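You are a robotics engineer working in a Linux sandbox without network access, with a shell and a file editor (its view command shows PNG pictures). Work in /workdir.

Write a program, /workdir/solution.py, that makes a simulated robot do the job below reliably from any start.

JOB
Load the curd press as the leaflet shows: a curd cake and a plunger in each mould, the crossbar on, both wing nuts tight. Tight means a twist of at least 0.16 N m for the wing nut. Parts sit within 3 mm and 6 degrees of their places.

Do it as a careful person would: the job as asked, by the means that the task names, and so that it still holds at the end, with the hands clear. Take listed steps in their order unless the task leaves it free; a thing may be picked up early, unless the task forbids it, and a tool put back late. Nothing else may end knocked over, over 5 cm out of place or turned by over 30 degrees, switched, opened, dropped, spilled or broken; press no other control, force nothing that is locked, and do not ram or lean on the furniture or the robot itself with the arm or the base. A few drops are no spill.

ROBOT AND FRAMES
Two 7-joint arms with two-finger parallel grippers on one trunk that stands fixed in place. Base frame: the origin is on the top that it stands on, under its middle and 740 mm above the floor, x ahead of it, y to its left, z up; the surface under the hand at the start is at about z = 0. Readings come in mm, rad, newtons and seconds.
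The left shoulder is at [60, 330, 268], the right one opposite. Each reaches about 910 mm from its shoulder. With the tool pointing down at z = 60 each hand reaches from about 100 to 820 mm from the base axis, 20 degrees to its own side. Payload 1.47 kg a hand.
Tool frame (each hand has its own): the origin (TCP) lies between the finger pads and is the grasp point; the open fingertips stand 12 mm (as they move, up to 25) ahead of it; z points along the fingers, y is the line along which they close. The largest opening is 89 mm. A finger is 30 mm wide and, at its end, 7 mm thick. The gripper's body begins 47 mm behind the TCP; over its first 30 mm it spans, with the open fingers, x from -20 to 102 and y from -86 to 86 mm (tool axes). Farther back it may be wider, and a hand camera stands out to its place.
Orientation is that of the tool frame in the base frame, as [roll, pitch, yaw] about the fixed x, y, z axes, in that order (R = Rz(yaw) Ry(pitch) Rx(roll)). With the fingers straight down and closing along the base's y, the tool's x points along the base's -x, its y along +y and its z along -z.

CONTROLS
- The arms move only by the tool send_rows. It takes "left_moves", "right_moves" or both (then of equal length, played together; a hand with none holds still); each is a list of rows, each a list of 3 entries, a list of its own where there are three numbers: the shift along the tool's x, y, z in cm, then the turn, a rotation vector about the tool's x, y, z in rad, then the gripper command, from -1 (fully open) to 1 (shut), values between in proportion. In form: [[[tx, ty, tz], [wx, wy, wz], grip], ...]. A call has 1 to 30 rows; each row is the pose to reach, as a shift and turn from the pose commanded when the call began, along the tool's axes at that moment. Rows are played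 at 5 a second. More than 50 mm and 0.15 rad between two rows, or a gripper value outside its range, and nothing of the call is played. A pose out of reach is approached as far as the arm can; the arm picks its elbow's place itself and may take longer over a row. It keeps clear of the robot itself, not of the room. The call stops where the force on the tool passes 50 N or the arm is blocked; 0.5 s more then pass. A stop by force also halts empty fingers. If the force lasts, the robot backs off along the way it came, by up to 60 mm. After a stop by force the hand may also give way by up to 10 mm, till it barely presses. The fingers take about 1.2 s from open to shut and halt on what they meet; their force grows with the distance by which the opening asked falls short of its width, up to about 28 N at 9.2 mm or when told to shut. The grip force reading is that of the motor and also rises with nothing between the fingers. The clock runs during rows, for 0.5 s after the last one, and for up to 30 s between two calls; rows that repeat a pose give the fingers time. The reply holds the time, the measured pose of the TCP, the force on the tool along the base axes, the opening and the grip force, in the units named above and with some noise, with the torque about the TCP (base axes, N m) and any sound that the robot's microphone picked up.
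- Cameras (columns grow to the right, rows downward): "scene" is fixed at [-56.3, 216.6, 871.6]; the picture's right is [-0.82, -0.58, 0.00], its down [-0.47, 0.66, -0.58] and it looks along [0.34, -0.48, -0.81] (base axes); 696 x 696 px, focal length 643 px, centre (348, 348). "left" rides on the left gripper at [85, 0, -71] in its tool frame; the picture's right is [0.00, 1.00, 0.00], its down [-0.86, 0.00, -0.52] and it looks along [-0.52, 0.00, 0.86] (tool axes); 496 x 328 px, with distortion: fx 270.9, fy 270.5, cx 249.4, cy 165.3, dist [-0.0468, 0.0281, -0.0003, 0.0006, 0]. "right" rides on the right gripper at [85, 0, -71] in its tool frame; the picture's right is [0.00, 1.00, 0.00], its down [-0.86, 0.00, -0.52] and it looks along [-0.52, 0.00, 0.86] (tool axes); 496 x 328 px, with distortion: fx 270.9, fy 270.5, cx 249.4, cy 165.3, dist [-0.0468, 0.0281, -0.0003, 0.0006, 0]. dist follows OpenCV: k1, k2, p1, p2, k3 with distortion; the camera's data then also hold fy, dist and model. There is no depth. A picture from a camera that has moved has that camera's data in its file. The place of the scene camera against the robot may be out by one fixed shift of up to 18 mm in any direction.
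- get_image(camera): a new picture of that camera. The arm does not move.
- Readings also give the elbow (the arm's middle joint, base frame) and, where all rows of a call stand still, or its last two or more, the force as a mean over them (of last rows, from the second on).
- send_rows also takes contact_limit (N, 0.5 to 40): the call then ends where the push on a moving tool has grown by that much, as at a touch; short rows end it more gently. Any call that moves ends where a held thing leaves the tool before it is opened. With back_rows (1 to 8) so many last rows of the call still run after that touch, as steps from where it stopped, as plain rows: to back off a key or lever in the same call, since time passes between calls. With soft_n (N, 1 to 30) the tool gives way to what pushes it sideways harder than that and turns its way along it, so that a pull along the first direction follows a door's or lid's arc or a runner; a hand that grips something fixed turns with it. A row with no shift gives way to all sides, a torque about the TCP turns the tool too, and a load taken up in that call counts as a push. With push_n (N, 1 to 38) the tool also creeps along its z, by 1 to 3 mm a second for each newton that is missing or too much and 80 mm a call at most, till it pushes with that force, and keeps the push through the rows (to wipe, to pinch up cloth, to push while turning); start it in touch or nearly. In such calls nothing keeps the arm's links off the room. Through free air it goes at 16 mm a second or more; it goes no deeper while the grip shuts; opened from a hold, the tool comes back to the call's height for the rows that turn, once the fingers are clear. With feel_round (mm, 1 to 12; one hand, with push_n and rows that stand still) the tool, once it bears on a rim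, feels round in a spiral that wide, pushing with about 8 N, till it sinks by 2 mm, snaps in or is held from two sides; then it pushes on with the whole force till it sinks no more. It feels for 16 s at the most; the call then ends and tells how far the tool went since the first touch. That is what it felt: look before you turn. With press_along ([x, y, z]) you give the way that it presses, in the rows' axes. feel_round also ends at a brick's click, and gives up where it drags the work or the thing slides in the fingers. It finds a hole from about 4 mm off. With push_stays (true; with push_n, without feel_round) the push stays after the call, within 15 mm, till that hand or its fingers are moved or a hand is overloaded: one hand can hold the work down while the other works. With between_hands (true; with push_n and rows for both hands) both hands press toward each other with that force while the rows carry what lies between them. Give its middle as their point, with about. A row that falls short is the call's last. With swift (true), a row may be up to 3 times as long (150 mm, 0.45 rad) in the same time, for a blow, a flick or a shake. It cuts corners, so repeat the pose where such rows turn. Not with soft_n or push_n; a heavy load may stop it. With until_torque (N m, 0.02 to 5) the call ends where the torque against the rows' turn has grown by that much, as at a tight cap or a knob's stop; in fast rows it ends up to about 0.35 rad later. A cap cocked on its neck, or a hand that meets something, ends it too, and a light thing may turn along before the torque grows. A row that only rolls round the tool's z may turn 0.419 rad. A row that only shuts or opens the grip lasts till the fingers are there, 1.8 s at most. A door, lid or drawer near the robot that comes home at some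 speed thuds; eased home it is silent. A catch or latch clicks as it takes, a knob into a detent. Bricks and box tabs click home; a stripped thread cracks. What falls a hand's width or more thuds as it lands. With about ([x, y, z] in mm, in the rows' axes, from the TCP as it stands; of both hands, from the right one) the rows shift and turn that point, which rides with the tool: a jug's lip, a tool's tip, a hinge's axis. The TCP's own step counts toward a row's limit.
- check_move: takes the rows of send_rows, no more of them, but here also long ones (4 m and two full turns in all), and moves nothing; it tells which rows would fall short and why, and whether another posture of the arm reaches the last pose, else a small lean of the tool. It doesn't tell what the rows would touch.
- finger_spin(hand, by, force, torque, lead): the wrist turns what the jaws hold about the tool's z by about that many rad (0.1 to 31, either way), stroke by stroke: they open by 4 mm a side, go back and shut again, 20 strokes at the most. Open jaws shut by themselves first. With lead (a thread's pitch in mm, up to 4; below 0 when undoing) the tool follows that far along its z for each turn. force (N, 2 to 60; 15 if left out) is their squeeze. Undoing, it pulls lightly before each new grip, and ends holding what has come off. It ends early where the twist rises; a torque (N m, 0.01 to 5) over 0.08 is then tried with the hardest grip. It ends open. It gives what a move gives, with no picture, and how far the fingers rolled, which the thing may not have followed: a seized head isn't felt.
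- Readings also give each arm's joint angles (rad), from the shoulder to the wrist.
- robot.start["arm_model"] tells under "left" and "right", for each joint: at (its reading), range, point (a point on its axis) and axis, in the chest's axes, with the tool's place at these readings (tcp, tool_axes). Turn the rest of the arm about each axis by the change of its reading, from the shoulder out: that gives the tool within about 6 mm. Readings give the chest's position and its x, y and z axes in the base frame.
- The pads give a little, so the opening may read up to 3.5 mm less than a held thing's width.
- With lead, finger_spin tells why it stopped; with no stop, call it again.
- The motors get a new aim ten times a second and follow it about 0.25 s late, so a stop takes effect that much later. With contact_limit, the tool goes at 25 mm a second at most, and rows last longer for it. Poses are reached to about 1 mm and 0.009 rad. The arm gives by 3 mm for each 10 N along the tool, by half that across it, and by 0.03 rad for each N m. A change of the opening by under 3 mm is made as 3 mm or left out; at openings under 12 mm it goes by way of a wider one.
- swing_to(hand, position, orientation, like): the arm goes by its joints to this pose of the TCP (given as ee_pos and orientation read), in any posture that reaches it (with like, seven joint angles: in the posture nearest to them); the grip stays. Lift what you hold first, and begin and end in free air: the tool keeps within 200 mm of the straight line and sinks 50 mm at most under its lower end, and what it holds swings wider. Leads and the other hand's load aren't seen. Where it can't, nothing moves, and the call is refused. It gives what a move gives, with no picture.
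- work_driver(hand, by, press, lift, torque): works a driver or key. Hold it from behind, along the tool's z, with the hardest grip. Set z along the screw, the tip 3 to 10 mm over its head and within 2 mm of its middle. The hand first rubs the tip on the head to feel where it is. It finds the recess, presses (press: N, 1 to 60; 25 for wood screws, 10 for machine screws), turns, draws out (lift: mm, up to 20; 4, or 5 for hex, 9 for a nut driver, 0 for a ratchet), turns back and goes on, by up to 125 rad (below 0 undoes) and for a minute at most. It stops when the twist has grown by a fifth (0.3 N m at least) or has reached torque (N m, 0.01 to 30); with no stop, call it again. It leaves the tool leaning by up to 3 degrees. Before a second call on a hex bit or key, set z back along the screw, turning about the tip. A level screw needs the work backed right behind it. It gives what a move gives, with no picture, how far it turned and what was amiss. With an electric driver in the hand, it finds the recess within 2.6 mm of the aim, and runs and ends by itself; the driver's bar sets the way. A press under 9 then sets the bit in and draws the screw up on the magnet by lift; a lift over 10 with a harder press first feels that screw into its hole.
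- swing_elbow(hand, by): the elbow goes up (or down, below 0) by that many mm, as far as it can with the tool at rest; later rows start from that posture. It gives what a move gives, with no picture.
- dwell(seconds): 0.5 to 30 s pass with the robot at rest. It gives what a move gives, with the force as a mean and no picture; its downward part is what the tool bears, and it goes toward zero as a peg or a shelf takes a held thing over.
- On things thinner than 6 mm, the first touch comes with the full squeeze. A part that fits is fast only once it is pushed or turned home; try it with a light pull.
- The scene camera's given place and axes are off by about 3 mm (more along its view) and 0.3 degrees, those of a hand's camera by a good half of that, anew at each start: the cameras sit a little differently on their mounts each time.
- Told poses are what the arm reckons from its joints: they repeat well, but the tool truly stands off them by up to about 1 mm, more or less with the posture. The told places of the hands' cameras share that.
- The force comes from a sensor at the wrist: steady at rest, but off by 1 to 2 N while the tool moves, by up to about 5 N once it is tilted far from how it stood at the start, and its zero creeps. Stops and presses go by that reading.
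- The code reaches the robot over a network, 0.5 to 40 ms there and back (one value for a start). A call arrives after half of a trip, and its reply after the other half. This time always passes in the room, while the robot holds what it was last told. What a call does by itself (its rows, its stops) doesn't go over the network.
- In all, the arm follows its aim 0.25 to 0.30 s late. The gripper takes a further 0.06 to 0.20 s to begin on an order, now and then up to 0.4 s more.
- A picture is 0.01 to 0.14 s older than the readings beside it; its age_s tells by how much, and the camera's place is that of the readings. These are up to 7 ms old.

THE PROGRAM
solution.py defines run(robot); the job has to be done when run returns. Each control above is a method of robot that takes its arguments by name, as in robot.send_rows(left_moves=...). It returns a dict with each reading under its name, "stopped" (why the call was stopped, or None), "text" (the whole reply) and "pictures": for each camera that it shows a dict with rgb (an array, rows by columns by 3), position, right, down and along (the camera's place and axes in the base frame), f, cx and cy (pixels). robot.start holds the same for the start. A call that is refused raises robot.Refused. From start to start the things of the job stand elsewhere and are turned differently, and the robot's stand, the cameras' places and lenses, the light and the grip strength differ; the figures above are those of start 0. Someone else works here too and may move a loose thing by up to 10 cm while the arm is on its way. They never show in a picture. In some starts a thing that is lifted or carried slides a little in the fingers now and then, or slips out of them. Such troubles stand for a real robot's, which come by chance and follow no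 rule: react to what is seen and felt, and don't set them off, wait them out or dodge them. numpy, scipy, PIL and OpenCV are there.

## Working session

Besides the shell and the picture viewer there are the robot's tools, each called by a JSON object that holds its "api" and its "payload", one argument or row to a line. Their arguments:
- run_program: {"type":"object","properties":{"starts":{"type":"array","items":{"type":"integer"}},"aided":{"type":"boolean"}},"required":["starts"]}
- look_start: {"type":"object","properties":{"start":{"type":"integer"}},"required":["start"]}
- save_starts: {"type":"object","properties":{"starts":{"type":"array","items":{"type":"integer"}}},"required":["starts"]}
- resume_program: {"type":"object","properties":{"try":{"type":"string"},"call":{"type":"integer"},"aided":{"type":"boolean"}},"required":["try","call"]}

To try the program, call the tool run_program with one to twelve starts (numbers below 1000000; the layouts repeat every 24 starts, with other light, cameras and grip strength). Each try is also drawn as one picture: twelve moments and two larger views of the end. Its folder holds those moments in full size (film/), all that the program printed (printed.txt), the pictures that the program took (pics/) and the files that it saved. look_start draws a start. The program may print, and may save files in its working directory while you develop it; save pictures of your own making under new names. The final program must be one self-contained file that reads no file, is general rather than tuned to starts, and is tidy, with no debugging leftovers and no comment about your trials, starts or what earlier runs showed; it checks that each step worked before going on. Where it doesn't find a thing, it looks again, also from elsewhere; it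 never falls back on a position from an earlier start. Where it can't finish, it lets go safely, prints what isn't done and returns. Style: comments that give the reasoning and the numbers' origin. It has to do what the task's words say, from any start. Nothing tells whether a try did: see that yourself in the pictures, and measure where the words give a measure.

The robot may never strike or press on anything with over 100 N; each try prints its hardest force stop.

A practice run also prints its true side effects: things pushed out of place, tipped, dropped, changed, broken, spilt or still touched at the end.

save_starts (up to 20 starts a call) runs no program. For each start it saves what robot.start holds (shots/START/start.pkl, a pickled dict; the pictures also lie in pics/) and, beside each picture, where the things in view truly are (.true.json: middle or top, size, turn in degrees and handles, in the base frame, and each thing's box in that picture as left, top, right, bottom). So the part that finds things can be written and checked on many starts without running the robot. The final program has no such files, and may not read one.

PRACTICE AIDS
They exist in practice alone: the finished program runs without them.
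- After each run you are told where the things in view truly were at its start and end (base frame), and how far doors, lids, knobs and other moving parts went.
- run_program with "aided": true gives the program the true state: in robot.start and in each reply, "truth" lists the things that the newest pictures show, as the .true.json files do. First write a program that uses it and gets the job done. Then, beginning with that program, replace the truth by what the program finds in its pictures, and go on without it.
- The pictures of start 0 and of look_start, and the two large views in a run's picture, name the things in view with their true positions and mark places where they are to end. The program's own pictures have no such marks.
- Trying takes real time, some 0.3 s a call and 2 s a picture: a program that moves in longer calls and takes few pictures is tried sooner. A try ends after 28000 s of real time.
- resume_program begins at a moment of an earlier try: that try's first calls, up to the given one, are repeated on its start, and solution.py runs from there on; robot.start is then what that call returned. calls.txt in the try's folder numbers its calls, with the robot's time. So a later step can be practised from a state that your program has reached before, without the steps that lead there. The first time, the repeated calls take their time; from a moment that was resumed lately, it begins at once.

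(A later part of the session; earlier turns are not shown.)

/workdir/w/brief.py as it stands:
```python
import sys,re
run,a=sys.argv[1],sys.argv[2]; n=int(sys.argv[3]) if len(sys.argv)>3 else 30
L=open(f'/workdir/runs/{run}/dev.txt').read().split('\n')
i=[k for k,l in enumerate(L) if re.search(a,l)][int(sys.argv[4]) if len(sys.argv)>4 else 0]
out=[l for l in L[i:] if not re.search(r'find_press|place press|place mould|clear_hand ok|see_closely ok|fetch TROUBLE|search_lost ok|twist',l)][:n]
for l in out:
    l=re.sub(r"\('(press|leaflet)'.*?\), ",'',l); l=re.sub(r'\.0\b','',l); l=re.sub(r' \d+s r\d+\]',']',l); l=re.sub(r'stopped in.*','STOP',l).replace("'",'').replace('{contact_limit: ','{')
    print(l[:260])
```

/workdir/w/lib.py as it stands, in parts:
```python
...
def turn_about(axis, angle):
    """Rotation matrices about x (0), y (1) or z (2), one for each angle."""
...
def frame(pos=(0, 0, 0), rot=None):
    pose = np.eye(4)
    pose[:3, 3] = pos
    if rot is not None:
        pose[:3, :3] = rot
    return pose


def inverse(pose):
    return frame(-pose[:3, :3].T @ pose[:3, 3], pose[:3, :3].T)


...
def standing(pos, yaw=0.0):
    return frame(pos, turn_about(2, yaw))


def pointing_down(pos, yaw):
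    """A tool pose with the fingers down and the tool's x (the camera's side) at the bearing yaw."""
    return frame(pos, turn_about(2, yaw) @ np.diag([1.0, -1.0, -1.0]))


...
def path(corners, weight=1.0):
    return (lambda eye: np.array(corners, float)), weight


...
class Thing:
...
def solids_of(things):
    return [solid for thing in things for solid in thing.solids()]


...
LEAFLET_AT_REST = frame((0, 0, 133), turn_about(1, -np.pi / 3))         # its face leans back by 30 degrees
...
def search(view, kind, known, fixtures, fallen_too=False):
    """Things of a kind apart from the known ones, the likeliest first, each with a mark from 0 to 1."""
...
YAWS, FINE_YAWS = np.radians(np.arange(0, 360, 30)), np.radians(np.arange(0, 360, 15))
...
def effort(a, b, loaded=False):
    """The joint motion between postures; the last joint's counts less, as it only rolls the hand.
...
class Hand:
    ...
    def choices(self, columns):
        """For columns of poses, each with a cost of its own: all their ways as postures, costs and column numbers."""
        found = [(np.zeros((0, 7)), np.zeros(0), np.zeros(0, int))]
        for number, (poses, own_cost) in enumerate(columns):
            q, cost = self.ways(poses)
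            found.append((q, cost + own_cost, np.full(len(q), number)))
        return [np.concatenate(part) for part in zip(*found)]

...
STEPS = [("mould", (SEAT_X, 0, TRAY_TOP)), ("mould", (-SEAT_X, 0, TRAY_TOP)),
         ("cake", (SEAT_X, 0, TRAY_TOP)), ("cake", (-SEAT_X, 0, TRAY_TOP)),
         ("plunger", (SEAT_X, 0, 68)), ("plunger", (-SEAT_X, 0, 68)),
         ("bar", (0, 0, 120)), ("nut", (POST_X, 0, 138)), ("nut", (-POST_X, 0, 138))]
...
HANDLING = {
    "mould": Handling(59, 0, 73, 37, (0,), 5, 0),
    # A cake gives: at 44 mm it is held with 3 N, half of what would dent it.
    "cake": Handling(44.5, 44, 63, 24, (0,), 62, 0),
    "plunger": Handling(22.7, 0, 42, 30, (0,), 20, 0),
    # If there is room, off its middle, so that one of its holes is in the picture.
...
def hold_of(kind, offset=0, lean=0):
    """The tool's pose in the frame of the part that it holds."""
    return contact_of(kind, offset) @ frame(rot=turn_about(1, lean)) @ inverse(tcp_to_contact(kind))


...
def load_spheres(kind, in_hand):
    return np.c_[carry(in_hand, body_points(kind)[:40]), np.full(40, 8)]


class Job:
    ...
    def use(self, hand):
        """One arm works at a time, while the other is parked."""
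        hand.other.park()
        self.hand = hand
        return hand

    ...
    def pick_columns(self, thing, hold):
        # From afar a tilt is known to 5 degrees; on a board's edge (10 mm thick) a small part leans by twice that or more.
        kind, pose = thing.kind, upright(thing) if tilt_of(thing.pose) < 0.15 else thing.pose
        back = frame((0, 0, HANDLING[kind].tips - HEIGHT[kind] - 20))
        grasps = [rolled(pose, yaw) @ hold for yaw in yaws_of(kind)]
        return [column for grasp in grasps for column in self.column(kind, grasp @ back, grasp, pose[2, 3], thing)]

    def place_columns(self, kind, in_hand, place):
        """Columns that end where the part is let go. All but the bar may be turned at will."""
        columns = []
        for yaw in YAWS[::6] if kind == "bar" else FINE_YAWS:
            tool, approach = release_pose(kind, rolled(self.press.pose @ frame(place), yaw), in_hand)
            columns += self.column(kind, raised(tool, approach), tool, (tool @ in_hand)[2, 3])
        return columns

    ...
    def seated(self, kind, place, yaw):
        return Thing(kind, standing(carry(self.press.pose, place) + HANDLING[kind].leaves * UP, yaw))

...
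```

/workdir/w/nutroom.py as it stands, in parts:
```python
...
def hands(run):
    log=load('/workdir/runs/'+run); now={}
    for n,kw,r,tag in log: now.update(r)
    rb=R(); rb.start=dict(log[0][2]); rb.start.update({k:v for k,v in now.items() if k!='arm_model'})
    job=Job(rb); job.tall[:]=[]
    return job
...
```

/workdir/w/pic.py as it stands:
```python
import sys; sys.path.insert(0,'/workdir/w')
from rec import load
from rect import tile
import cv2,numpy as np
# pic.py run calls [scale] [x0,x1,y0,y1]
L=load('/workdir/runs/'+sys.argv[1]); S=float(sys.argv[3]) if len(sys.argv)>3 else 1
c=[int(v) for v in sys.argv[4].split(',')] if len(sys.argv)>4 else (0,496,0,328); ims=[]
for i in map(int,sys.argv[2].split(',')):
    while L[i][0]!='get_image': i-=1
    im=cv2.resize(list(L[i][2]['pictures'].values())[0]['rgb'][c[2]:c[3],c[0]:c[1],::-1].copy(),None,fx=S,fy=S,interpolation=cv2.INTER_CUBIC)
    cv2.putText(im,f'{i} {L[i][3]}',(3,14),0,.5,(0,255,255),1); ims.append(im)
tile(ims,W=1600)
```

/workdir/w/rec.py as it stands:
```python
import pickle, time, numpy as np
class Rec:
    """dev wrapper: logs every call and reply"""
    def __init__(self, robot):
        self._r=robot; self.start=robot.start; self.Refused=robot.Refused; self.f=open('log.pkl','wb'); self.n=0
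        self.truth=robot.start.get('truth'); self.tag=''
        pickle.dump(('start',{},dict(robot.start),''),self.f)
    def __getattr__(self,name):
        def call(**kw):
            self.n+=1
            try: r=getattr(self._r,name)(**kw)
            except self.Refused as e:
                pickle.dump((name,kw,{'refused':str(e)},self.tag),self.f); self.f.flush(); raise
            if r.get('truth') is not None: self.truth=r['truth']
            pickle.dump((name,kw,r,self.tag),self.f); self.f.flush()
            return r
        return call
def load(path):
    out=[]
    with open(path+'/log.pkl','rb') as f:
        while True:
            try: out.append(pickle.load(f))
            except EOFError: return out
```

{"api": "run_program", "payload": {
  "starts": [3,4,7,19,26,33,36,45],
  "aided": true
}}

```text
start 3: the program ran to its end; ended at 1180 s after 855 calls; force stops 0; side effects: none; picture: runs/051_start3/film.png
truly, at the start (base frame, mm): curd press base middle [204.0, 158.0, 75.0], turned -25.0 degrees; slotted curd mould middle [213.0, -41.0, 41.0], turned -7.0 degrees; curd cake middle [277.0, 314.0, 31.0], turned -97.0 degrees; wooden plunger middle [225.0, -140.0, 36.0], turned -4.0 degrees; slotted curd mould middle [306.0, -51.0, 41.0], turned -7.0 degrees; curd cake middle [278.0, 427.0, 31.0], turned -55.0 degrees; wooden plunger middle [295.0, -149.0, 36.0], turned -7.0 degrees; press crossbar middle [157.0, 411.0, 27.0], turned -87.0 degrees; wing nut middle [213.0, 492.0, 21.0], turned -87.0 degrees; wing nut middle [219.0, 382.0, 21.0], turned -87.0 degrees; noodle machine crank middle [324.0, 944.0, 187.0], turned to 0.0 degrees (shut 0.0, open 360.0); noodle tray middle [310.0, 1000.0, 113.0], turned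 0.0 degrees
truly, at the end (base frame, mm): curd press base middle [204.0, 158.0, 75.0], turned -25.0 degrees; slotted curd mould middle [243.0, 139.0, 57.0], turned -1.0 degrees; curd cake middle [242.0, 138.0, 47.0], turned -112.0 degrees; wooden plunger middle [243.0, 139.0, 94.0], turned 1.0 degrees; slotted curd mould middle [164.0, 176.0, 57.0], turned -84.0 degrees; curd cake middle [164.0, 177.0, 47.0], turned -107.0 degrees; wooden plunger middle [164.0, 176.0, 94.0], turned -32.0 degrees; press crossbar middle [169.0, 389.0, 19.0], turned -13.0 degrees; wing nut middle [213.0, 492.0, 21.0], turned -87.0 degrees; wing nut middle [245.0, 427.0, 18.0], turned -20.0 degrees; noodle machine crank middle [324.0, 944.0, 187.0], turned to 0.0 degrees (shut 0.0, open 360.0)
truly, parts that move: noodle machine crank turns from 0 (shut) to 360 (open) degrees: 0 at the start, 0 to 0 on the way, 0 at the end
mould: the mould slipped out
bar: the bar slipped out
bar: no bar is in reach
bar: no bar is in reach
bar: no bar is in reach
bar: no bar is in reach
bar: no bar is in reach
bar: no bar is in reach
bar: no bar is in reach
bar: no bar is in reach
bar: no bar is in reach
Not done: bar, nut, nut.
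clock 1180.0 real 1570

start 4: the program ran to its end; ended at 1754 s after 1113 calls; force stops 0; side effects: none; picture: runs/051_start4/film.png
truly, at the start (base frame, mm): curd press base middle [216.0, -257.0, 75.0], turned -87.0 degrees; slotted curd mould middle [238.0, -436.0, 41.0], turned -103.0 degrees; curd cake middle [213.0, -72.0, 31.0], turned 12.0 degrees; wooden plunger middle [218.0, -548.0, 36.0], turned 0.0 degrees; slotted curd mould middle [331.0, -471.0, 41.0], turned 5.0 degrees; curd cake middle [276.0, 30.0, 31.0], turned 176.0 degrees; wooden plunger middle [312.0, -548.0, 36.0], turned 0.0 degrees; wing nut middle [257.0, 95.0, 21.0], turned -33.0 degrees; curd press leaflet middle [499.0, -256.0, 133.0], turned -83.0 degrees; red painted board middle [265.0, -500.0, 5.0], turned 0.0 degrees; cream dairy board middle [218.0, 30.0, 9.0], turned 176.0 degrees
truly, at the end (base frame, mm): curd press base middle [216.0, -257.0, 75.0], turned -87.0 degrees; slotted curd mould middle [218.0, -298.0, 57.0], turned -66.0 degrees; curd cake middle [219.0, -299.0, 47.0], turned -58.0 degrees; wooden plunger middle [219.0, -298.0, 94.0], turned 63.0 degrees; slotted curd mould middle [214.0, -213.0, 57.0], turned 98.0 degrees; curd cake middle [215.0, -215.0, 47.0], turned 120.0 degrees; press crossbar middle [216.0, -256.0, 129.0], turned 92.0 degrees; wing nut middle [221.0, -356.0, 148.0], turned 39.0 degrees; noodle machine crank middle [324.0, 544.0, 187.0], turned to 0.0 degrees (shut 0.0, open 360.0); noodle tray middle [310.0, 600.0, 113.0], turned 0.0 degrees; red painted board middle [265.0, -500.0, 5.0], turned 0.0 degrees
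truly, parts that move: noodle machine crank turns from 0 (shut) to 360 (open) degrees: 0 at the start, 0 to 0 on the way, 0 at the end
mould: the mould is not where it was
mould: the mould slipped out
bar: the bar slipped out
nut: the nut slipped out
The press is loaded and both wing nuts are tight.
clock 1754.1 real 2469

start 7: the program ran to its end; ended at 1671 s after 1092 calls; force stops 0; side effects: none; picture: runs/051_start7/film.png
truly, at the start (base frame, mm): curd press base middle [187.0, 164.0, 75.0], turned 23.0 degrees; slotted curd mould middle [218.0, -50.0, 41.0], turned 0.0 degrees; curd cake middle [352.0, 336.0, 27.0], turned 56.0 degrees; wooden plunger middle [213.0, -158.0, 36.0], turned -54.0 degrees; slotted curd mould middle [312.0, -50.0, 41.0], turned 0.0 degrees; curd cake middle [274.0, 464.0, 31.0], turned 155.0 degrees; wooden plunger middle [312.0, -148.0, 36.0], turned 0.0 degrees; press crossbar middle [158.0, 421.0, 27.0], turned -89.0 degrees; wing nut middle [217.0, 500.0, 21.0], turned -89.0 degrees; wing nut middle [218.0, 390.0, 21.0], turned -89.0 degrees; noodle machine crank middle [324.0, 944.0, 187.0], turned to 0.0 degrees (shut 0.0, open 360.0); noodle tray middle [310.0, 1000.0, 113.0], turned 0.0 degrees; cream dairy board middle [234.0, 422.0, 9.0], turned -179.0 degrees; red painted board middle [265.0, -100.0, 5.0], turned 0.0 degrees
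truly, at the end (base frame, mm): curd press base middle [188.0, 164.0, 75.0], turned 23.0 degrees; slotted curd mould middle [229.0, 181.0, 57.0], turned 63.0 degrees; curd cake middle [228.0, 180.0, 47.0], turned 97.0 degrees; wooden plunger middle [229.0, 181.0, 94.0], turned -57.0 degrees; slotted curd mould middle [149.0, 147.0, 57.0], turned -4.0 degrees; curd cake middle [148.0, 148.0, 47.0], turned 89.0 degrees; wooden plunger middle [149.0, 147.0, 94.0], turned -22.0 degrees; press crossbar middle [189.0, 164.0, 129.0], turned -157.0 degrees; wing nut middle [96.0, 125.0, 148.0], turned -136.0 degrees; wing nut middle [280.0, 203.0, 148.0], turned -138.0 degrees; noodle machine crank middle [324.0, 944.0, 187.0], turned to 0.0 degrees (shut 0.0, open 360.0)
truly, parts that move: noodle machine crank turns from 0 (shut) to 360 (open) degrees: 0 at the start, 0 to 0 on the way, 0 at the end
mould: the mould slipped out
cake: the cake slipped out
bar: the bar slipped out
nut: the nut slipped out
The press is loaded and both wing nuts are tight.
clock 1671.1 real 2395

start 19: the program ran to its end; ended at 2111 s after 1292 calls; force stops 0; side effects: none; picture: runs/051_start19/film.png
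truly, at the start (base frame, mm): curd press base middle [219.0, -209.0, 75.0], turned 176.0 degrees; slotted curd mould middle [179.0, -451.0, 41.0], turned 128.0 degrees; curd cake middle [321.0, -1.0, 31.0], turned -6.0 degrees; wooden plunger middle [217.0, -553.0, 36.0], turned 2.0 degrees; slotted curd mould middle [295.0, -439.0, 41.0], turned -159.0 degrees; curd cake middle [247.0, 24.0, 31.0], turned 166.0 degrees; wooden plunger middle [311.0, -551.0, 36.0], turned 2.0 degrees; press crossbar middle [146.0, 16.0, 27.0], turned -88.0 degrees; wing nut middle [203.0, 96.0, 21.0], turned -88.0 degrees; wing nut middle [274.0, 98.0, 21.0], turned -9.0 degrees; curd press leaflet middle [514.0, -252.0, 133.0], turned -99.0 degrees; cream dairy board middle [222.0, 19.0, 9.0], turned -178.0 degrees
truly, at the end (base frame, mm): curd press base middle [219.0, -209.0, 75.0], turned 176.0 degrees; slotted curd mould middle [177.0, -206.0, 57.0], turned -161.0 degrees; wooden plunger middle [263.0, -212.0, 94.0], turned 73.0 degrees; slotted curd mould middle [263.0, -212.0, 57.0], turned -104.0 degrees; wooden plunger middle [177.0, -206.0, 94.0], turned 162.0 degrees; press crossbar middle [154.0, 32.0, 29.0], turned -121.0 degrees; wing nut middle [212.0, 90.0, 21.0], turned -87.0 degrees; wing nut middle [274.0, 98.0, 21.0], turned -9.0 degrees; red painted board middle [262.0, -504.0, 5.0], turned 2.0 degrees
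truly, parts that move: noodle machine crank turns from 0 (shut) to 360 (open) degrees: 0 at the start, 0 to 0 on the way, 0 at the end
cake: the cake is not where it was
cake: the cake slipped out
cake: the cake does not sit in its place
plunger: the plunger slipped out
bar: the bar slipped out
bar: no bar is in reach
bar: no bar is in reach
bar: no bar is in reach
bar: no bar is in reach
bar: no bar is in reach
bar: no bar is in reach
bar: no bar is in reach
bar: no bar is in reach
bar: no bar is in reach
Not done: bar, nut, nut.
clock 2111.0 real 2825

start 26: the program ran to its end; ended at 1905 s after 1177 calls; force stops 0; side effects: none; picture: runs/051_start26/film.png
truly, at the start (base frame, mm): curd press base middle [239.0, -255.0, 75.0], turned -77.0 degrees; slotted curd mould middle [218.0, -450.0, 41.0], turned 0.0 degrees; curd cake middle [362.0, 56.0, 21.0], turned -26.0 degrees; wooden plunger middle [218.0, -548.0, 36.0], turned 0.0 degrees; slotted curd mould middle [302.0, -468.0, 41.0], turned 124.0 degrees; curd cake middle [290.0, -7.0, 31.0], turned 94.0 degrees; wooden plunger middle [312.0, -548.0, 36.0], turned 0.0 degrees; press crossbar middle [154.0, 20.0, 27.0], turned -90.0 degrees; wing nut middle [257.0, 67.0, 21.0], turned 114.0 degrees; wing nut middle [224.0, 4.0, 21.0], turned 13.0 degrees; curd press leaflet middle [502.0, -294.0, 133.0], turned -95.0 degrees; cream dairy board middle [230.0, 20.0, 9.0], turned 180.0 degrees
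truly, at the end (base frame, mm): curd press base middle [239.0, -255.0, 75.0], turned -77.0 degrees; slotted curd mould middle [250.0, -297.0, 57.0], turned 11.0 degrees; curd cake middle [230.0, -213.0, 47.0], turned 111.0 degrees; wooden plunger middle [250.0, -296.0, 94.0], turned 91.0 degrees; slotted curd mould middle [230.0, -213.0, 57.0], turned -178.0 degrees; curd cake middle [248.0, -296.0, 47.0], turned 32.0 degrees; wooden plunger middle [229.0, -212.0, 94.0], turned 73.0 degrees; press crossbar middle [185.0, 37.0, 26.0], turned -138.0 degrees; wing nut middle [263.0, 60.0, 21.0], turned 94.0 degrees; wing nut middle [223.0, 5.0, 21.0], turned 3.0 degrees; noodle machine crank middle [324.0, 544.0, 187.0], turned to 0.0 degrees (shut 0.0, open 360.0); noodle tray middle [310.0, 600.0, 113.0], turned 0.0 degrees; red painted board middle [265.0, -500.0, 5.0], turned 0.0 degrees
truly, parts that move: noodle machine crank turns from 0 (shut) to 360 (open) degrees: 0 at the start, 0 to 0 on the way, 0 at the end
cake: the cake slipped out
plunger: the plunger slipped out
bar: the bar slipped out
bar: the fingers did not close on the bar
bar: no bar is in reach
bar: no bar is in reach
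bar: no bar is in reach
bar: no bar is in reach
bar: no bar is in reach
bar: no bar is in reach
bar: no bar is in reach
bar: no bar is in reach
Not done: bar, nut, nut.
clock 1905.0 real 2486

start 33: the program ran to its end; ended at 1606 s after 1027 calls; force stops 0; side effects: none; picture: runs/051_start33/film.png
truly, at the start (base frame, mm): curd press base middle [197.0, -243.0, 75.0], turned -90.0 degrees; slotted curd mould middle [174.0, -425.0, 38.0], turned -163.0 degrees; curd cake middle [346.0, -366.0, 21.0], turned 177.0 degrees; wooden plunger middle [218.0, -548.0, 36.0], turned 0.0 degrees; slotted curd mould middle [312.0, -450.0, 41.0], turned 0.0 degrees; curd cake middle [290.0, 53.0, 31.0], turned 167.0 degrees; wooden plunger middle [312.0, -548.0, 36.0], turned 0.0 degrees; press crossbar middle [154.0, 20.0, 27.0], turned -90.0 degrees; wing nut middle [219.0, 90.0, 21.0], turned -51.0 degrees; wing nut middle [247.0, -6.0, 21.0], turned -162.0 degrees; curd press leaflet middle [523.0, -249.0, 133.0], turned -96.0 degrees; red painted board middle [265.0, -500.0, 5.0], turned 0.0 degrees; cream dairy board middle [230.0, 20.0, 9.0], turned 180.0 degrees
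truly, at the end (base frame, mm): curd press base middle [198.0, -243.0, 75.0], turned -91.0 degrees; slotted curd mould middle [199.0, -201.0, 57.0], turned -179.0 degrees; wooden plunger middle [199.0, -201.0, 94.0], turned -145.0 degrees; slotted curd mould middle [198.0, -286.0, 57.0], turned 74.0 degrees; wooden plunger middle [198.0, -286.0, 94.0], turned 134.0 degrees; press crossbar middle [198.0, -243.0, 129.0], turned -91.0 degrees; wing nut middle [197.0, -343.0, 148.0], turned 140.0 degrees; wing nut middle [199.0, -143.0, 148.0], turned -54.0 degrees; noodle machine crank middle [324.0, 544.0, 187.0], turned to 0.0 degrees (shut 0.0, open 360.0); noodle tray middle [310.0, 600.0, 113.0], turned 0.0 degrees; red painted board middle [265.0, -500.0, 5.0], turned 0.0 degrees
truly, parts that move: noodle machine crank turns from 0 (shut) to 360 (open) degrees: 0 at the start, 0 to 0 on the way, 0 at the end
plunger: the plunger slipped out
bar: the bar slipped out
nut: the nut slipped out
The press is loaded and both wing nuts are tight.
clock 1606.2 real 2299

start 36: the program ran to its end; ended at 1727 s after 1086 calls; force stops 0; side effects: none; picture: runs/051_start36/film.png
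truly, at the start (base frame, mm): curd press base middle [200.0, -252.0, 75.0], turned -82.0 degrees; slotted curd mould middle [213.0, -457.0, 41.0], turned 2.0 degrees; curd cake middle [338.0, -142.0, 21.0], turned -158.0 degrees; wooden plunger middle [216.0, -555.0, 36.0], turned 2.0 degrees; slotted curd mould middle [307.0, -454.0, 41.0], turned 2.0 degrees; curd cake middle [288.0, 24.0, 31.0], turned 180.0 degrees; wooden plunger middle [291.0, -541.0, 36.0], turned 20.0 degrees; press crossbar middle [154.0, 20.0, 27.0], turned -90.0 degrees; wing nut middle [214.0, 98.0, 21.0], turned -90.0 degrees; curd press leaflet middle [513.0, -255.0, 133.0], turned -83.0 degrees; cream dairy board middle [230.0, 20.0, 9.0], turned 180.0 degrees
truly, at the end (base frame, mm): curd press base middle [200.0, -252.0, 75.0], turned -82.0 degrees; slotted curd mould middle [194.0, -208.0, 57.0], turned 132.0 degrees; curd cake middle [207.0, -293.0, 47.0], turned -143.0 degrees; wooden plunger middle [194.0, -208.0, 94.0], turned 70.0 degrees; slotted curd mould middle [207.0, -294.0, 57.0], turned 39.0 degrees; wooden plunger middle [206.0, -294.0, 94.0], turned 118.0 degrees; press crossbar middle [201.0, -252.0, 129.0], turned -82.0 degrees; wing nut middle [214.0, -351.0, 148.0], turned -120.0 degrees; noodle machine crank middle [324.0, 544.0, 187.0], turned to 0.0 degrees (shut 0.0, open 360.0); garlic press lever middle [145.0, 968.0, 331.0], turned to 0.0 degrees (shut 0.0, open 93.0); noodle tray middle [310.0, 600.0, 113.0], turned 0.0 degrees; garlic press middle [145.0, 882.0, 158.0], turned -90.0 degrees; garlic dish middle [145.0, 950.0, 121.0], turned -90.0 degrees; red painted board middle [262.0, -505.0, 5.0], turned 2.0 degrees; beech board middle [330.0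, 920.0, 108.0], turned -90.0 degrees
truly, parts that move: noodle machine crank turns from 0 (shut) to 360 (open) degrees: 0 at the start, 0 to 0 on the way, 0 at the end; garlic press lever turns from 0 (shut) to 93 (open) degrees: 0 at the start, 0 to 0 on the way, 0 at the end
mould: the mould slipped out
mould: the mould slipped out
cake: the cake slipped out
bar: the bar slipped out
The press is loaded and both wing nuts are tight.
clock 1726.9 real 2447

start 45: the program ran to its end; ended at 2339 s after 1406 calls; force stops 0; side effects: none; picture: runs/051_start45/film.png
truly, at the start (base frame, mm): curd press base middle [242.0, -261.0, 75.0], turned -86.0 degrees; slotted curd mould middle [218.0, -447.0, 41.0], turned 149.0 degrees; curd cake middle [290.0, -89.0, 31.0], turned -97.0 degrees; wooden plunger middle [228.0, -550.0, 36.0], turned -2.0 degrees; slotted curd mould middle [342.0, -468.0, 41.0], turned 57.0 degrees; curd cake middle [272.0, 48.0, 31.0], turned 110.0 degrees; wooden plunger middle [322.0, -552.0, 36.0], turned -2.0 degrees; press crossbar middle [154.0, 20.0, 27.0], turned -90.0 degrees; wing nut middle [214.0, 98.0, 21.0], turned -90.0 degrees; wing nut middle [214.0, -12.0, 21.0], turned -90.0 degrees; curd press leaflet middle [536.0, -276.0, 133.0], turned -94.0 degrees; cream dairy board middle [230.0, 20.0, 9.0], turned 180.0 degrees; red painted board middle [277.0, -503.0, 5.0], turned -2.0 degrees
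truly, at the end (base frame, mm): curd press base middle [241.0, -260.0, 75.0], turned -86.0 degrees; slotted curd mould middle [244.0, -303.0, 57.0], turned -177.0 degrees; wooden plunger middle [243.0, -303.0, 94.0], turned 13.0 degrees; slotted curd mould middle [238.0, -217.0, 57.0], turned -30.0 degrees; wooden plunger middle [239.0, -217.0, 94.0], turned 139.0 degrees; press crossbar middle [242.0, -260.0, 129.0], turned -86.0 degrees; wing nut middle [234.0, -160.0, 148.0], turned 173.0 degrees; wing nut middle [248.0, -359.0, 148.0], turned -123.0 degrees; red painted board middle [277.0, -503.0, 5.0], turned -2.0 degrees
truly, parts that move: noodle machine crank turns from 0 (shut) to 360 (open) degrees: 0 at the start, 0 to 0 on the way, 0 at the end
mould: the mould slipped out
cake: the cake slipped out
plunger: the plunger slipped out
plunger: the plunger slipped out
bar: the bar slipped out
bar: no bar is in reach
bar: no bar is in reach
nut: no nut is in reach
The press is loaded and both wing nuts are tight.
clock 2338.6 real 3273
```

```bash
cd /workdir; for s in 3 19 26; do echo == $s; python3 w/brief.py 051_start$s "DROPPED bar" 11 | cut -c1-210; done; python3 - <<'E'
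import sys; sys.path.insert(0,'w')
from rec import load
for s in (3,19,26):
    log=load(f'runs/051_start{s}'); c=[n for n,(c,kw,r,tag) in enumerate(log) if c=='get_image' and tag.startswith('search_lost bar')]
    n=c[-1]; c=[k for k in range(n+1,n+25) if log[k][0]=='get_image']; print(s,c,[[(t['centre'],t['yaw'],t['tilt']) for t in log[k][2]['truth'] if 'bar' in t['name']] for k in c[:1]])
E
```

```text
== 3
[400] DROPPED bar share 0 [153.4 481.8 211.2]
[400] fetch ok None
[402] put TROUBLE the bar slipped out
[422] search_lost bar n4 sh0.16 [199.6 154.6 121.2] d[-3.3 -3.8 1.2] t0.6 y-24.8 | err[ 30.7 -234.5 111.2] t0 y-13
[457] survey [(bar, [169, 390, 9], 1), (nut, [213, 493, 9], 0), (nut, [241, 418, 19], 99), (mould, [242, 140, 26], 0), (mould, [164, 176, 26], 0), (cake, [242, 140, 26], 0), (cake, [164, 176, 26], 0), (plunger,
[469] call TROUBLE swing_to was refused (it found no way there; nothing moved)
[471] call TROUBLE swing_to was refused (it found no way there; nothing moved)
[473] call TROUBLE swing_to was refused (it found no way there; nothing moved)
[475] call TROUBLE swing_to was refused (it found no way there; nothing moved)
[477] call TROUBLE swing_to was refused (it found no way there; nothing moved)
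[479] call TROUBLE swing_to was refused (it found no way there; nothing moved)
== 19
[699] DROPPED bar share 0 [144.1  65.5 210.7]
[699] fetch ok None
[701] put TROUBLE the bar slipped out
[721] search_lost bar n4 sh0.14 [218. -210.  121.2] d[-0.4 -0.2 1.2] t0.4 y-3.9 | err[ 64.1 -242.1 101.2] t24 y-121
[801] survey [(bar, [155, 31, 13], 8), (nut, [274, 97, 9], 0), (nut, [211, 89, 10], 1), (mould, [261, -213, 26], 0), (mould, [176, -207, 26], 0), (cake, [261, -213, 26], 0), (cake, [176, -207, 26], 0), (plunger
[816] closely bar n4 sh0.54 [157.4 30.1 20.4] d[3.6 -1.2 7.3] t22.7 y59 | err[0.1 -0.8 -0.3] t24 y-121
[816] stand_up ok None
[820] plan TROUBLE no bar is in reach
[855] survey [(bar, [156, 33, 19], 14), (nut, [273, 98, 11], 1), (nut, [210, 90, 11], 1), (mould, [261, -213, 26], 0), (mould, [176, -207, 26], 0), (cake, [261, -213, 26], 0), (cake, [176, -207, 26], 0), (plung
[874] closely bar n4 sh0.60 [157.1 30.2 19.9] d[3.7 -3.2 0.9] t21.9 y58.9 | err[-0.1 -0.7 -0.8] t24 y-121
[874] stand_up ok None
== 26
[553] DROPPED bar share 0 [152.6  50.2 210.6]
[553] fetch ok None
[555] put TROUBLE the bar slipped out
[575] search_lost bar n4 sh0.14 [239.9 -254.  121.6] d[1.4 0.7 1.6] t1.3 y-76.5 | err[ 49.7 -287.2 102.6] t51 y-137
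[626] survey [(bar, [188, 34, 3], 3), (nut, [222, 5, 10], 0), (nut, [262, 59, 10], 0), (mould, [248, -297, 26], 0), (mould, [229, -213, 26], 0), (cake, [248, -297, 26], 0), (cake, [229, -213, 26], 0), (plunger,
[640] closely bar n4 sh0.43 [186.6 33.4 -1.9] d[-1.6 -0.4 -5.3] t3.9 y43 | err[-3.8  0.9 -20.9] t51 y-137
[640] stand_up ok None
[640] plan (bar, (0, 0, 120)) right [186.6  33.4  -1.9] hold [-50.    0.   26.2] yaw 43 [ 0.2  0.3  1.3  2.   2.8 -1.1 -2.2]
[644] standing bar n1 sh0.73 [193.  33.3 21.1] d[0. -0. 0.] t6.3 y42.7 | err[2.7 1.2 2. ] t51 y-137
[647] standing bar n1 sh0.67 [193.  36.4 21.7] d[-0.  0.1 0. ] t0 y42.9 | err[3. 3.4 2.7] t51 y-137
[649] line {5} short 0 [156.4   2.3  47.5] goal [156.4   2.4  47.9] F [0.  0.3 0.1] 
3 [426, 430, 434, 438, 445] [[([169.0, 389.0, 19.0], -13.0, 0)]]
19 [725, 729, 733, 740] [[([154.0, 32.0, 29.0], -121.0, 24)]]
26 [579, 583, 587, 591, 596, 599] [[([190.0, 33.0, 28.0], -137.0, 51)]]
```

```bash
cd /workdir; python3 w/pic.py 051_start3 426,430,434 1.0; cp w/a.png w/a1.png; python3 w/pic.py 051_start19 725,729,733 1.0; cp w/a.png w/a2.png; python3 w/pic.py 051_start26 579,583,587 1.0; python3 -c "
import cv2,numpy as np
cv2.imwrite('w/a.png',np.vstack([cv2.imread(f'w/{n}.png') for n in ('a1','a2','a')]))"; python3 w/brief.py 051_start3 "DROPPED bar" 24 | tail -13 | cut -c1-170; python3 w/brief.py 051_start26 "DROPPED bar" 22 | tail -11 | cut -c1-170;  python3 w/brief.py 051_start45 "DROPPED bar" 30 | cut -c1-170 | grep -v held
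```

```text
[480] closely bar n2 sh0.86 [168.6 389.3  8.6] d[-0.1 -0.8 -0.3] t1.2 y-12.7 | err[-0.3 0.5 -1.4] t0 y-13
[480] stand_up ok None
[484] plan TROUBLE no bar is in reach
[493] call TROUBLE swing_to was refused (it found no way there; nothing moved)
[495] call TROUBLE swing_to was refused (it found no way there; nothing moved)
[497] call TROUBLE swing_to was refused (it found no way there; nothing moved)
[499] call TROUBLE swing_to was refused (it found no way there; nothing moved)
[501] call TROUBLE swing_to was refused (it found no way there; nothing moved)
[503] call TROUBLE swing_to was refused (it found no way there; nothing moved)
[515] survey [(bar, [169, 389, 10], 2), (nut, [211, 493, -1], 0), (nut, [212, 492, 20], 178), (mould, [242, 140, 26], 0), (mould, [164, 176, 26], 0), (cake, [242, 140, 26
[528] call TROUBLE swing_to was refused (it found no way there; nothing moved)
[530] call TROUBLE swing_to was refused (it found no way there; nothing moved)
[532] call TROUBLE swing_to was refused (it found no way there; nothing moved)
[686] survey [(bar, [175, 33, 26], 91), (nut, [262, 59, 10], 0), (nut, [222, 5, 10], 0), (mould, [248, -297, 26], 0), (mould, [229, -213, 26], 0), (cake, [248, -297, 26],
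[700] closely bar n4 sh0.70 [171.  29.3 25.8] d[-10.5  2.5  8.5] t90.2 y43 | err[-12.8 -10.2 -0.2] t90 y-137
[704] line {5} short 0 [155.    2.2  54.6] goal [155.2   2.3  54.5] F [-0.1  0.2 -0.1] 
[712] line {3} short 69.7 [154.8   2.   54.5] goal [155.2   2.3 -15.2] F [0.4 0.7 0.3] STOP
[714] put_back ok None
[717] stand_up ok None
[717] plan TROUBLE no bar is in reach
[753] survey [(bar, [182, 41, 26], 90), (nut, [262, 59, 10], 0), (nut, [222, 5, 10], 1), (mould, [248, -297, 26], 0), (mould, [229, -213, 26], 0), (cake, [248, -297, 26],
[767] closely bar n4 sh0.88 [182.4 40.5 26.2] d[-6.1 6.6 9.4] t90.2 y42.7 | err[-1.5 -0.1 0.2] t90 y-137
[771] line {5} short 0 [151.4   0.2  54.8] goal [151.7  -0.   54.9] F [-0.2  0.7 -0.4] 
[777] line {3} short 70 [150.9  -0.2  54.5] goal [151.7  -0.  -15.5] F [-0.1  0.3 -1.2] STOP
[761] DROPPED bar share 0 [152.3  49.6 211.4]
[761] fetch ok None
[763] put TROUBLE the bar slipped out
[782] search_lost bar n4 sh0.09 [240.7 -261.4 123. ] d[-1.  1.2 3. ] t0.4 y-85 | err[ 64.7 -308.5 101. ] t167 y-134
[837] survey [(bar, [173, 47, 8], 4), (nut, [212, -14, 10], 0), (mould, [245, -306, 26], 0), (mould, [238, -220, 26], 0), (cake, [245, -306, 26], 0), (cake, [238, -220, 2
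[852] closely bar n4 sh0.77 [176.8 46.9 19.4] d[4.5 -0.6 11.2] t13.2 y46.5 | err[-1.2 -0.1 -2.8] t167 y-134
[852] stand_up ok None
[855] plan TROUBLE no bar is in reach
[890] survey [(bar, [176, 48, 13], 8), (nut, [215, -12, 5], 1), (nut, [39, -381, 19], 0), (mould, [245, -306, 26], 0), (mould, [238, -220, 26], 0), (cake, [245, -306, 26]
[909] closely bar n4 sh0.78 [176.8 46.8 19.6] d[1.7 -1.4 6.4] t13.3 y46.5 | err[-1.3 -0.2 -2.7] t167 y-134
[909] stand_up ok None
[912] plan TROUBLE no bar is in reach
[970] survey [(bar, [172, 51, 8], 7), (nut, [215, -12, 5], 0), (mould, [245, -306, 26], 0), (mould, [238, -220, 26], 0), (cake, [245, -306, 26], 0), (cake, [238, -220, 26
[985] closely bar n4 sh0.55 [177.4 44.6 11.4] d[4.7 -5.3 3.4] t11.2 y45.4 | err[-0.3 -1.8 -10.7] t167 y-134
[985] stand_up ok None
[985] plan (bar, (0, 0, 120)) right [177.4  44.6  11.4] hold [-70.    0.   26.2] yaw -135 [ 0.2 -0.1  1.1  2.1 -0.2  1.1 -2.6]
[989] standing bar n1 sh0.86 [177.2 47.4 21.1] d[-0. -0. 0.] t13.5 y46.6 | err[-0.9 0.2 -1.1] t167 y-134
[992] standing bar n1 sh0.86 [176.9 47.7 22.5] d[-0.  0.1 0. ] t14.3 y46.6 | err[-1.4 0.8 0.2] t167 y-134
[994] line {5} short 0 [217.8  98.5  59.2] goal [217.8  98.2  59.5] F [ 0.2  0.2 -0.3] 
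[997] fetch ok None
[1011] line {3} short 1.6 [ 236.8 -190.8  145.5] goal [ 236.7 -190.9  143.8] F [0.3 0.4 0.6] STOP
[1016] check bar n1 sh0.70 [241.8 -263.2 120. ] d[0.1 -0.5 0. ] t0.2 y-85.3 | err[-0.2 -2.2 0. ] t180 y-86
[1018] put ok None
[1018] plan (nut, (100, 0, 138)) right [215.  -11.8   5.4] hold [ 0.  0. 30.] yaw 1 [-0.  -0.7  1.   2.4  0.6  1.3  0.6]
[1023] standing nut n1 sh0.70 [212.7 -12.2  7. ] d[-0. 0. 0.] t0 y-89.7 | err[-1.3 -0.2 -3.5] t0 y-90
[1026] standing nut n1 sh0.64 [213.3 -11.4  9.8] d[-0.  0.1 -0. ] t0 y90.2 | err[-0.7 0.6 -0.7] t0 y-90
[1028] line {5} short 0 [213.4 -11.7  40.2] goal [213.3 -11.4  39.8] F [ 0.5  0.2 -0.2] 
```

View /workdir/w/a.png

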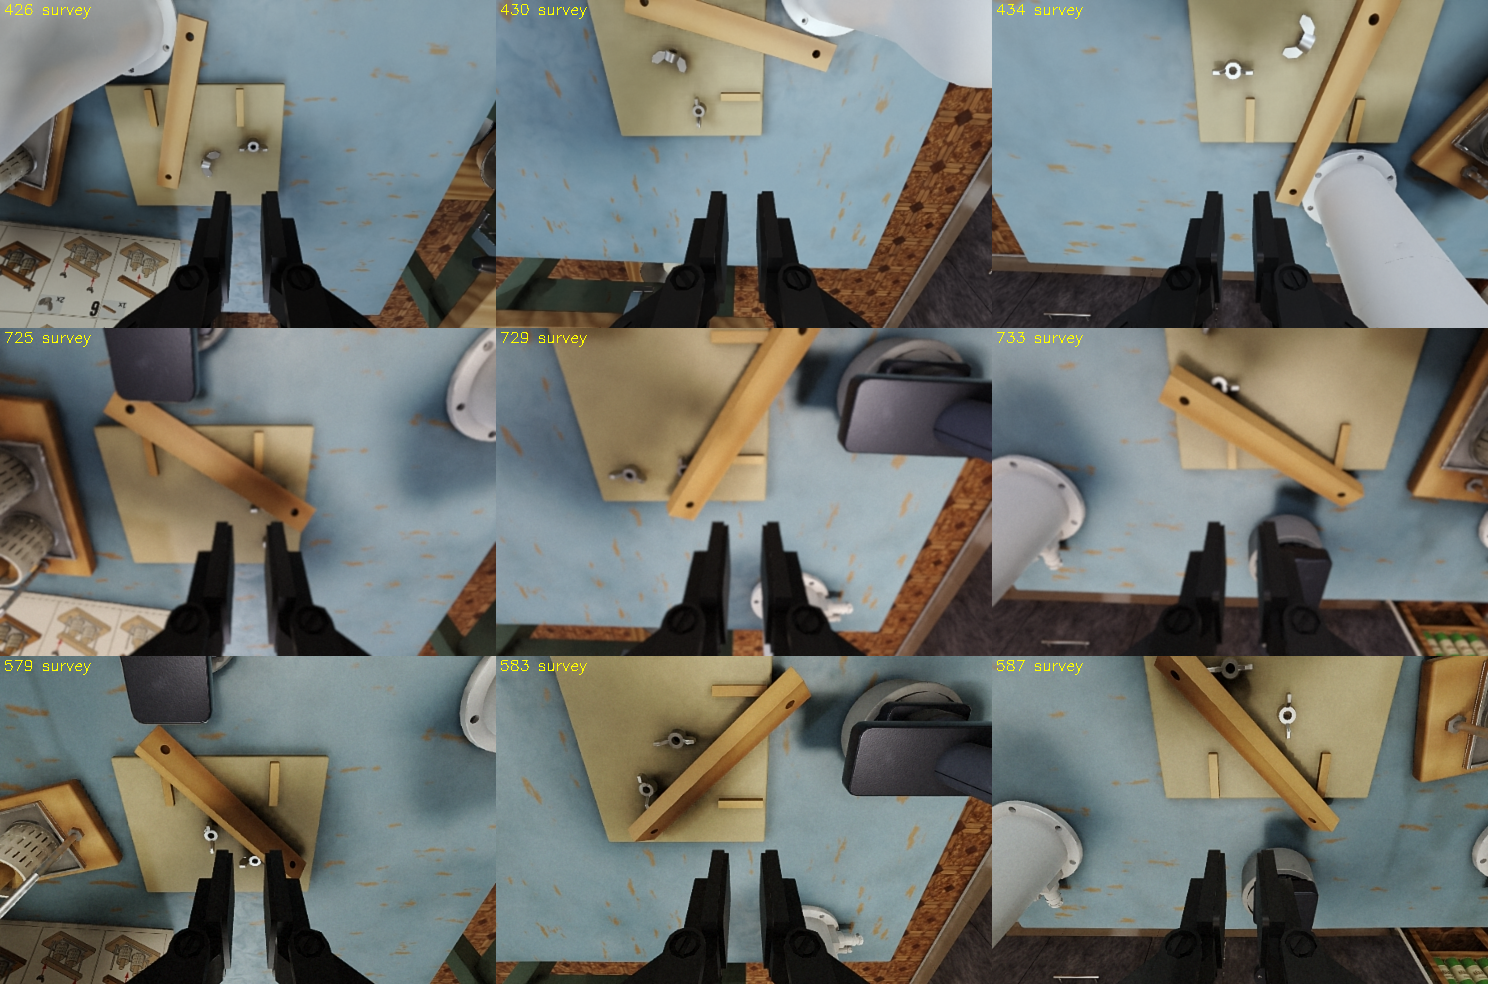

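```bash
cd /workdir/w; cat > bar51.py <<'E'
from nutroom import *
import re,ast,sys
def scene(run,call):
    job=hands(run); log=load('/workdir/runs/'+run)
    l=[l for l in open(f'/workdir/runs/{run}/dev.txt') if ' survey ' in l and int(l[1:].split()[0])<=call]
    S=ast.literal_eval(l[-1].split('survey ')[1]); m=[l for l in open(f'/workdir/runs/{run}/dev.txt') if 'mount' in l][1]
    y=np.radians(float(re.search(r' y(-?[\d.]+) ',m).group(1)))
    job.press=Thing('press',standing(S[0][1],y)); job.placed=[job.seated(k,p,0) for k,p in STEPS[:6]]
    lf=[s for s in S if s[0]=='leaflet'][0][1]; job.leaflet=[Thing('leaflet',standing((lf[0],lf[1],0),0)@LEAFLET_AT_REST)]; job.tall[:]=solids_of(job.leaflet)
    job.loose=[Thing('nut',standing(s[1],np.pi/2)) for s in S if s[0]=='nut']
    for h in (job.hand,job.hand.other): h.park=lambda h=h: h.readings.__setitem__(h.side+'_joint angles',(lambda q,c,_:q[c.argmin()])(*h.choices([([pointing_down(h.arm.shoulder+(110,np.copysign(310,h.arm.shoulder[1]),150),y)],0) for y in YAWS[::3]])))
    return job
def barpose(pos,yaw,roll,pitch=0): return standing(pos,np.radians(yaw))@frame(rot=turn_about(1,np.radians(pitch))@turn_about(0,np.radians(roll)))
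if __name__=='__main__':
  for run,call,pose in (('051_start3',460,barpose((169,389,10),-13,0)),('051_start19',810,barpose((157,30,20),59,-22,-5)),('051_start45',850,barpose((177,47,20),46,-12,-5))):
    job=scene(run,call); bar=Thing('bar',pose); job.loose.append(bar); print(run)
    for h in (job.hand,job.hand.other):
      job.use(h)
      for off,lean in itertools.product(HANDLING['bar'].offsets,(0,.3,-.3)):
        hold=hold_of('bar',off,lean); cols=job.pick_columns(bar,hold); here0=h.choices(cols)[0]
        h.load=load_spheres('bar',inverse(hold)); here=h.choices(cols)[0]
        if len(here0):
          there=h.choices(job.place_columns('bar',inverse(hold),(0,0,120)))[0]
          print(' ',h.side,off,lean,'cols',len(cols),'free',len(here0),'loaded',len(here),'there',len(there),'pairs',np.isfinite(effort(here[:,None],there,True)).sum())
        h.load=h.load[:0]
E
python3 bar51.py | awk '/start/{n=0} {if(n++<12)print}'; grep -m2 "plan (.bar" ../runs/051_start3/dev.txt | cut -c1-200
```

```text
051_start3
  left 30 0.3 cols 1 free 19 loaded 0 there 57 pairs 0
  left 0 0 cols 2 free 3 loaded 0 there 87 pairs 0
  left 0 0.3 cols 1 free 1 loaded 0 there 55 pairs 0
  left 0 -0.3 cols 1 free 12 loaded 0 there 63 pairs 0
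  left -90 0 cols 1 free 20 loaded 0 there 53 pairs 0
  left -90 -0.3 cols 1 free 36 loaded 0 there 37 pairs 0
051_start19
  right 30 0 cols 1 free 24 loaded 0 there 64 pairs 0
  right 30 0.3 cols 1 free 15 loaded 0 there 59 pairs 0
  right 50 0 cols 1 free 22 loaded 0 there 63 pairs 0
  right 50 0.3 cols 1 free 15 loaded 0 there 59 pairs 0
  right 70 0 cols 1 free 22 loaded 0 there 70 pairs 0
  right 70 0.3 cols 1 free 14 loaded 0 there 46 pairs 0
  right 0 0 cols 1 free 16 loaded 0 there 68 pairs 0
  right 0 0.3 cols 1 free 16 loaded 0 there 49 pairs 0
  right 0 -0.3 cols 1 free 17 loaded 0 there 64 pairs 0
  right -70 0 cols 1 free 22 loaded 0 there 71 pairs 0
  right -70 0.3 cols 1 free 7 loaded 0 there 72 pairs 0
051_start45
  right 30 0 cols 2 free 59 loaded 32 there 69 pairs 1150
  right 30 0.3 cols 1 free 21 loaded 21 there 65 pairs 651
  right 30 -0.3 cols 1 free 26 loaded 0 there 60 pairs 0
  right 50 0 cols 2 free 51 loaded 33 there 73 pairs 1257
  right 50 0.3 cols 1 free 17 loaded 17 there 73 pairs 493
  right 50 -0.3 cols 2 free 47 loaded 21 there 59 pairs 591
  right 70 0 cols 1 free 33 loaded 33 there 84 pairs 1372
  right 70 0.3 cols 1 free 15 loaded 15 there 75 pairs 480
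  right 70 -0.3 cols 2 free 54 loaded 27 there 61 pairs 860
  right 0 0 cols 2 free 59 loaded 30 there 64 pairs 1048
  right 0 0.3 cols 2 free 37 loaded 27 there 63 pairs 798
[377 531s r753] plan ('bar', (0, 0, 120)) left [156.3 410.7  17.2] hold [-70.    0.   26.2] yaw -87 [ 1.1  0.7 -2.5  2.6 -2.7 -1.2 -0.1]
```

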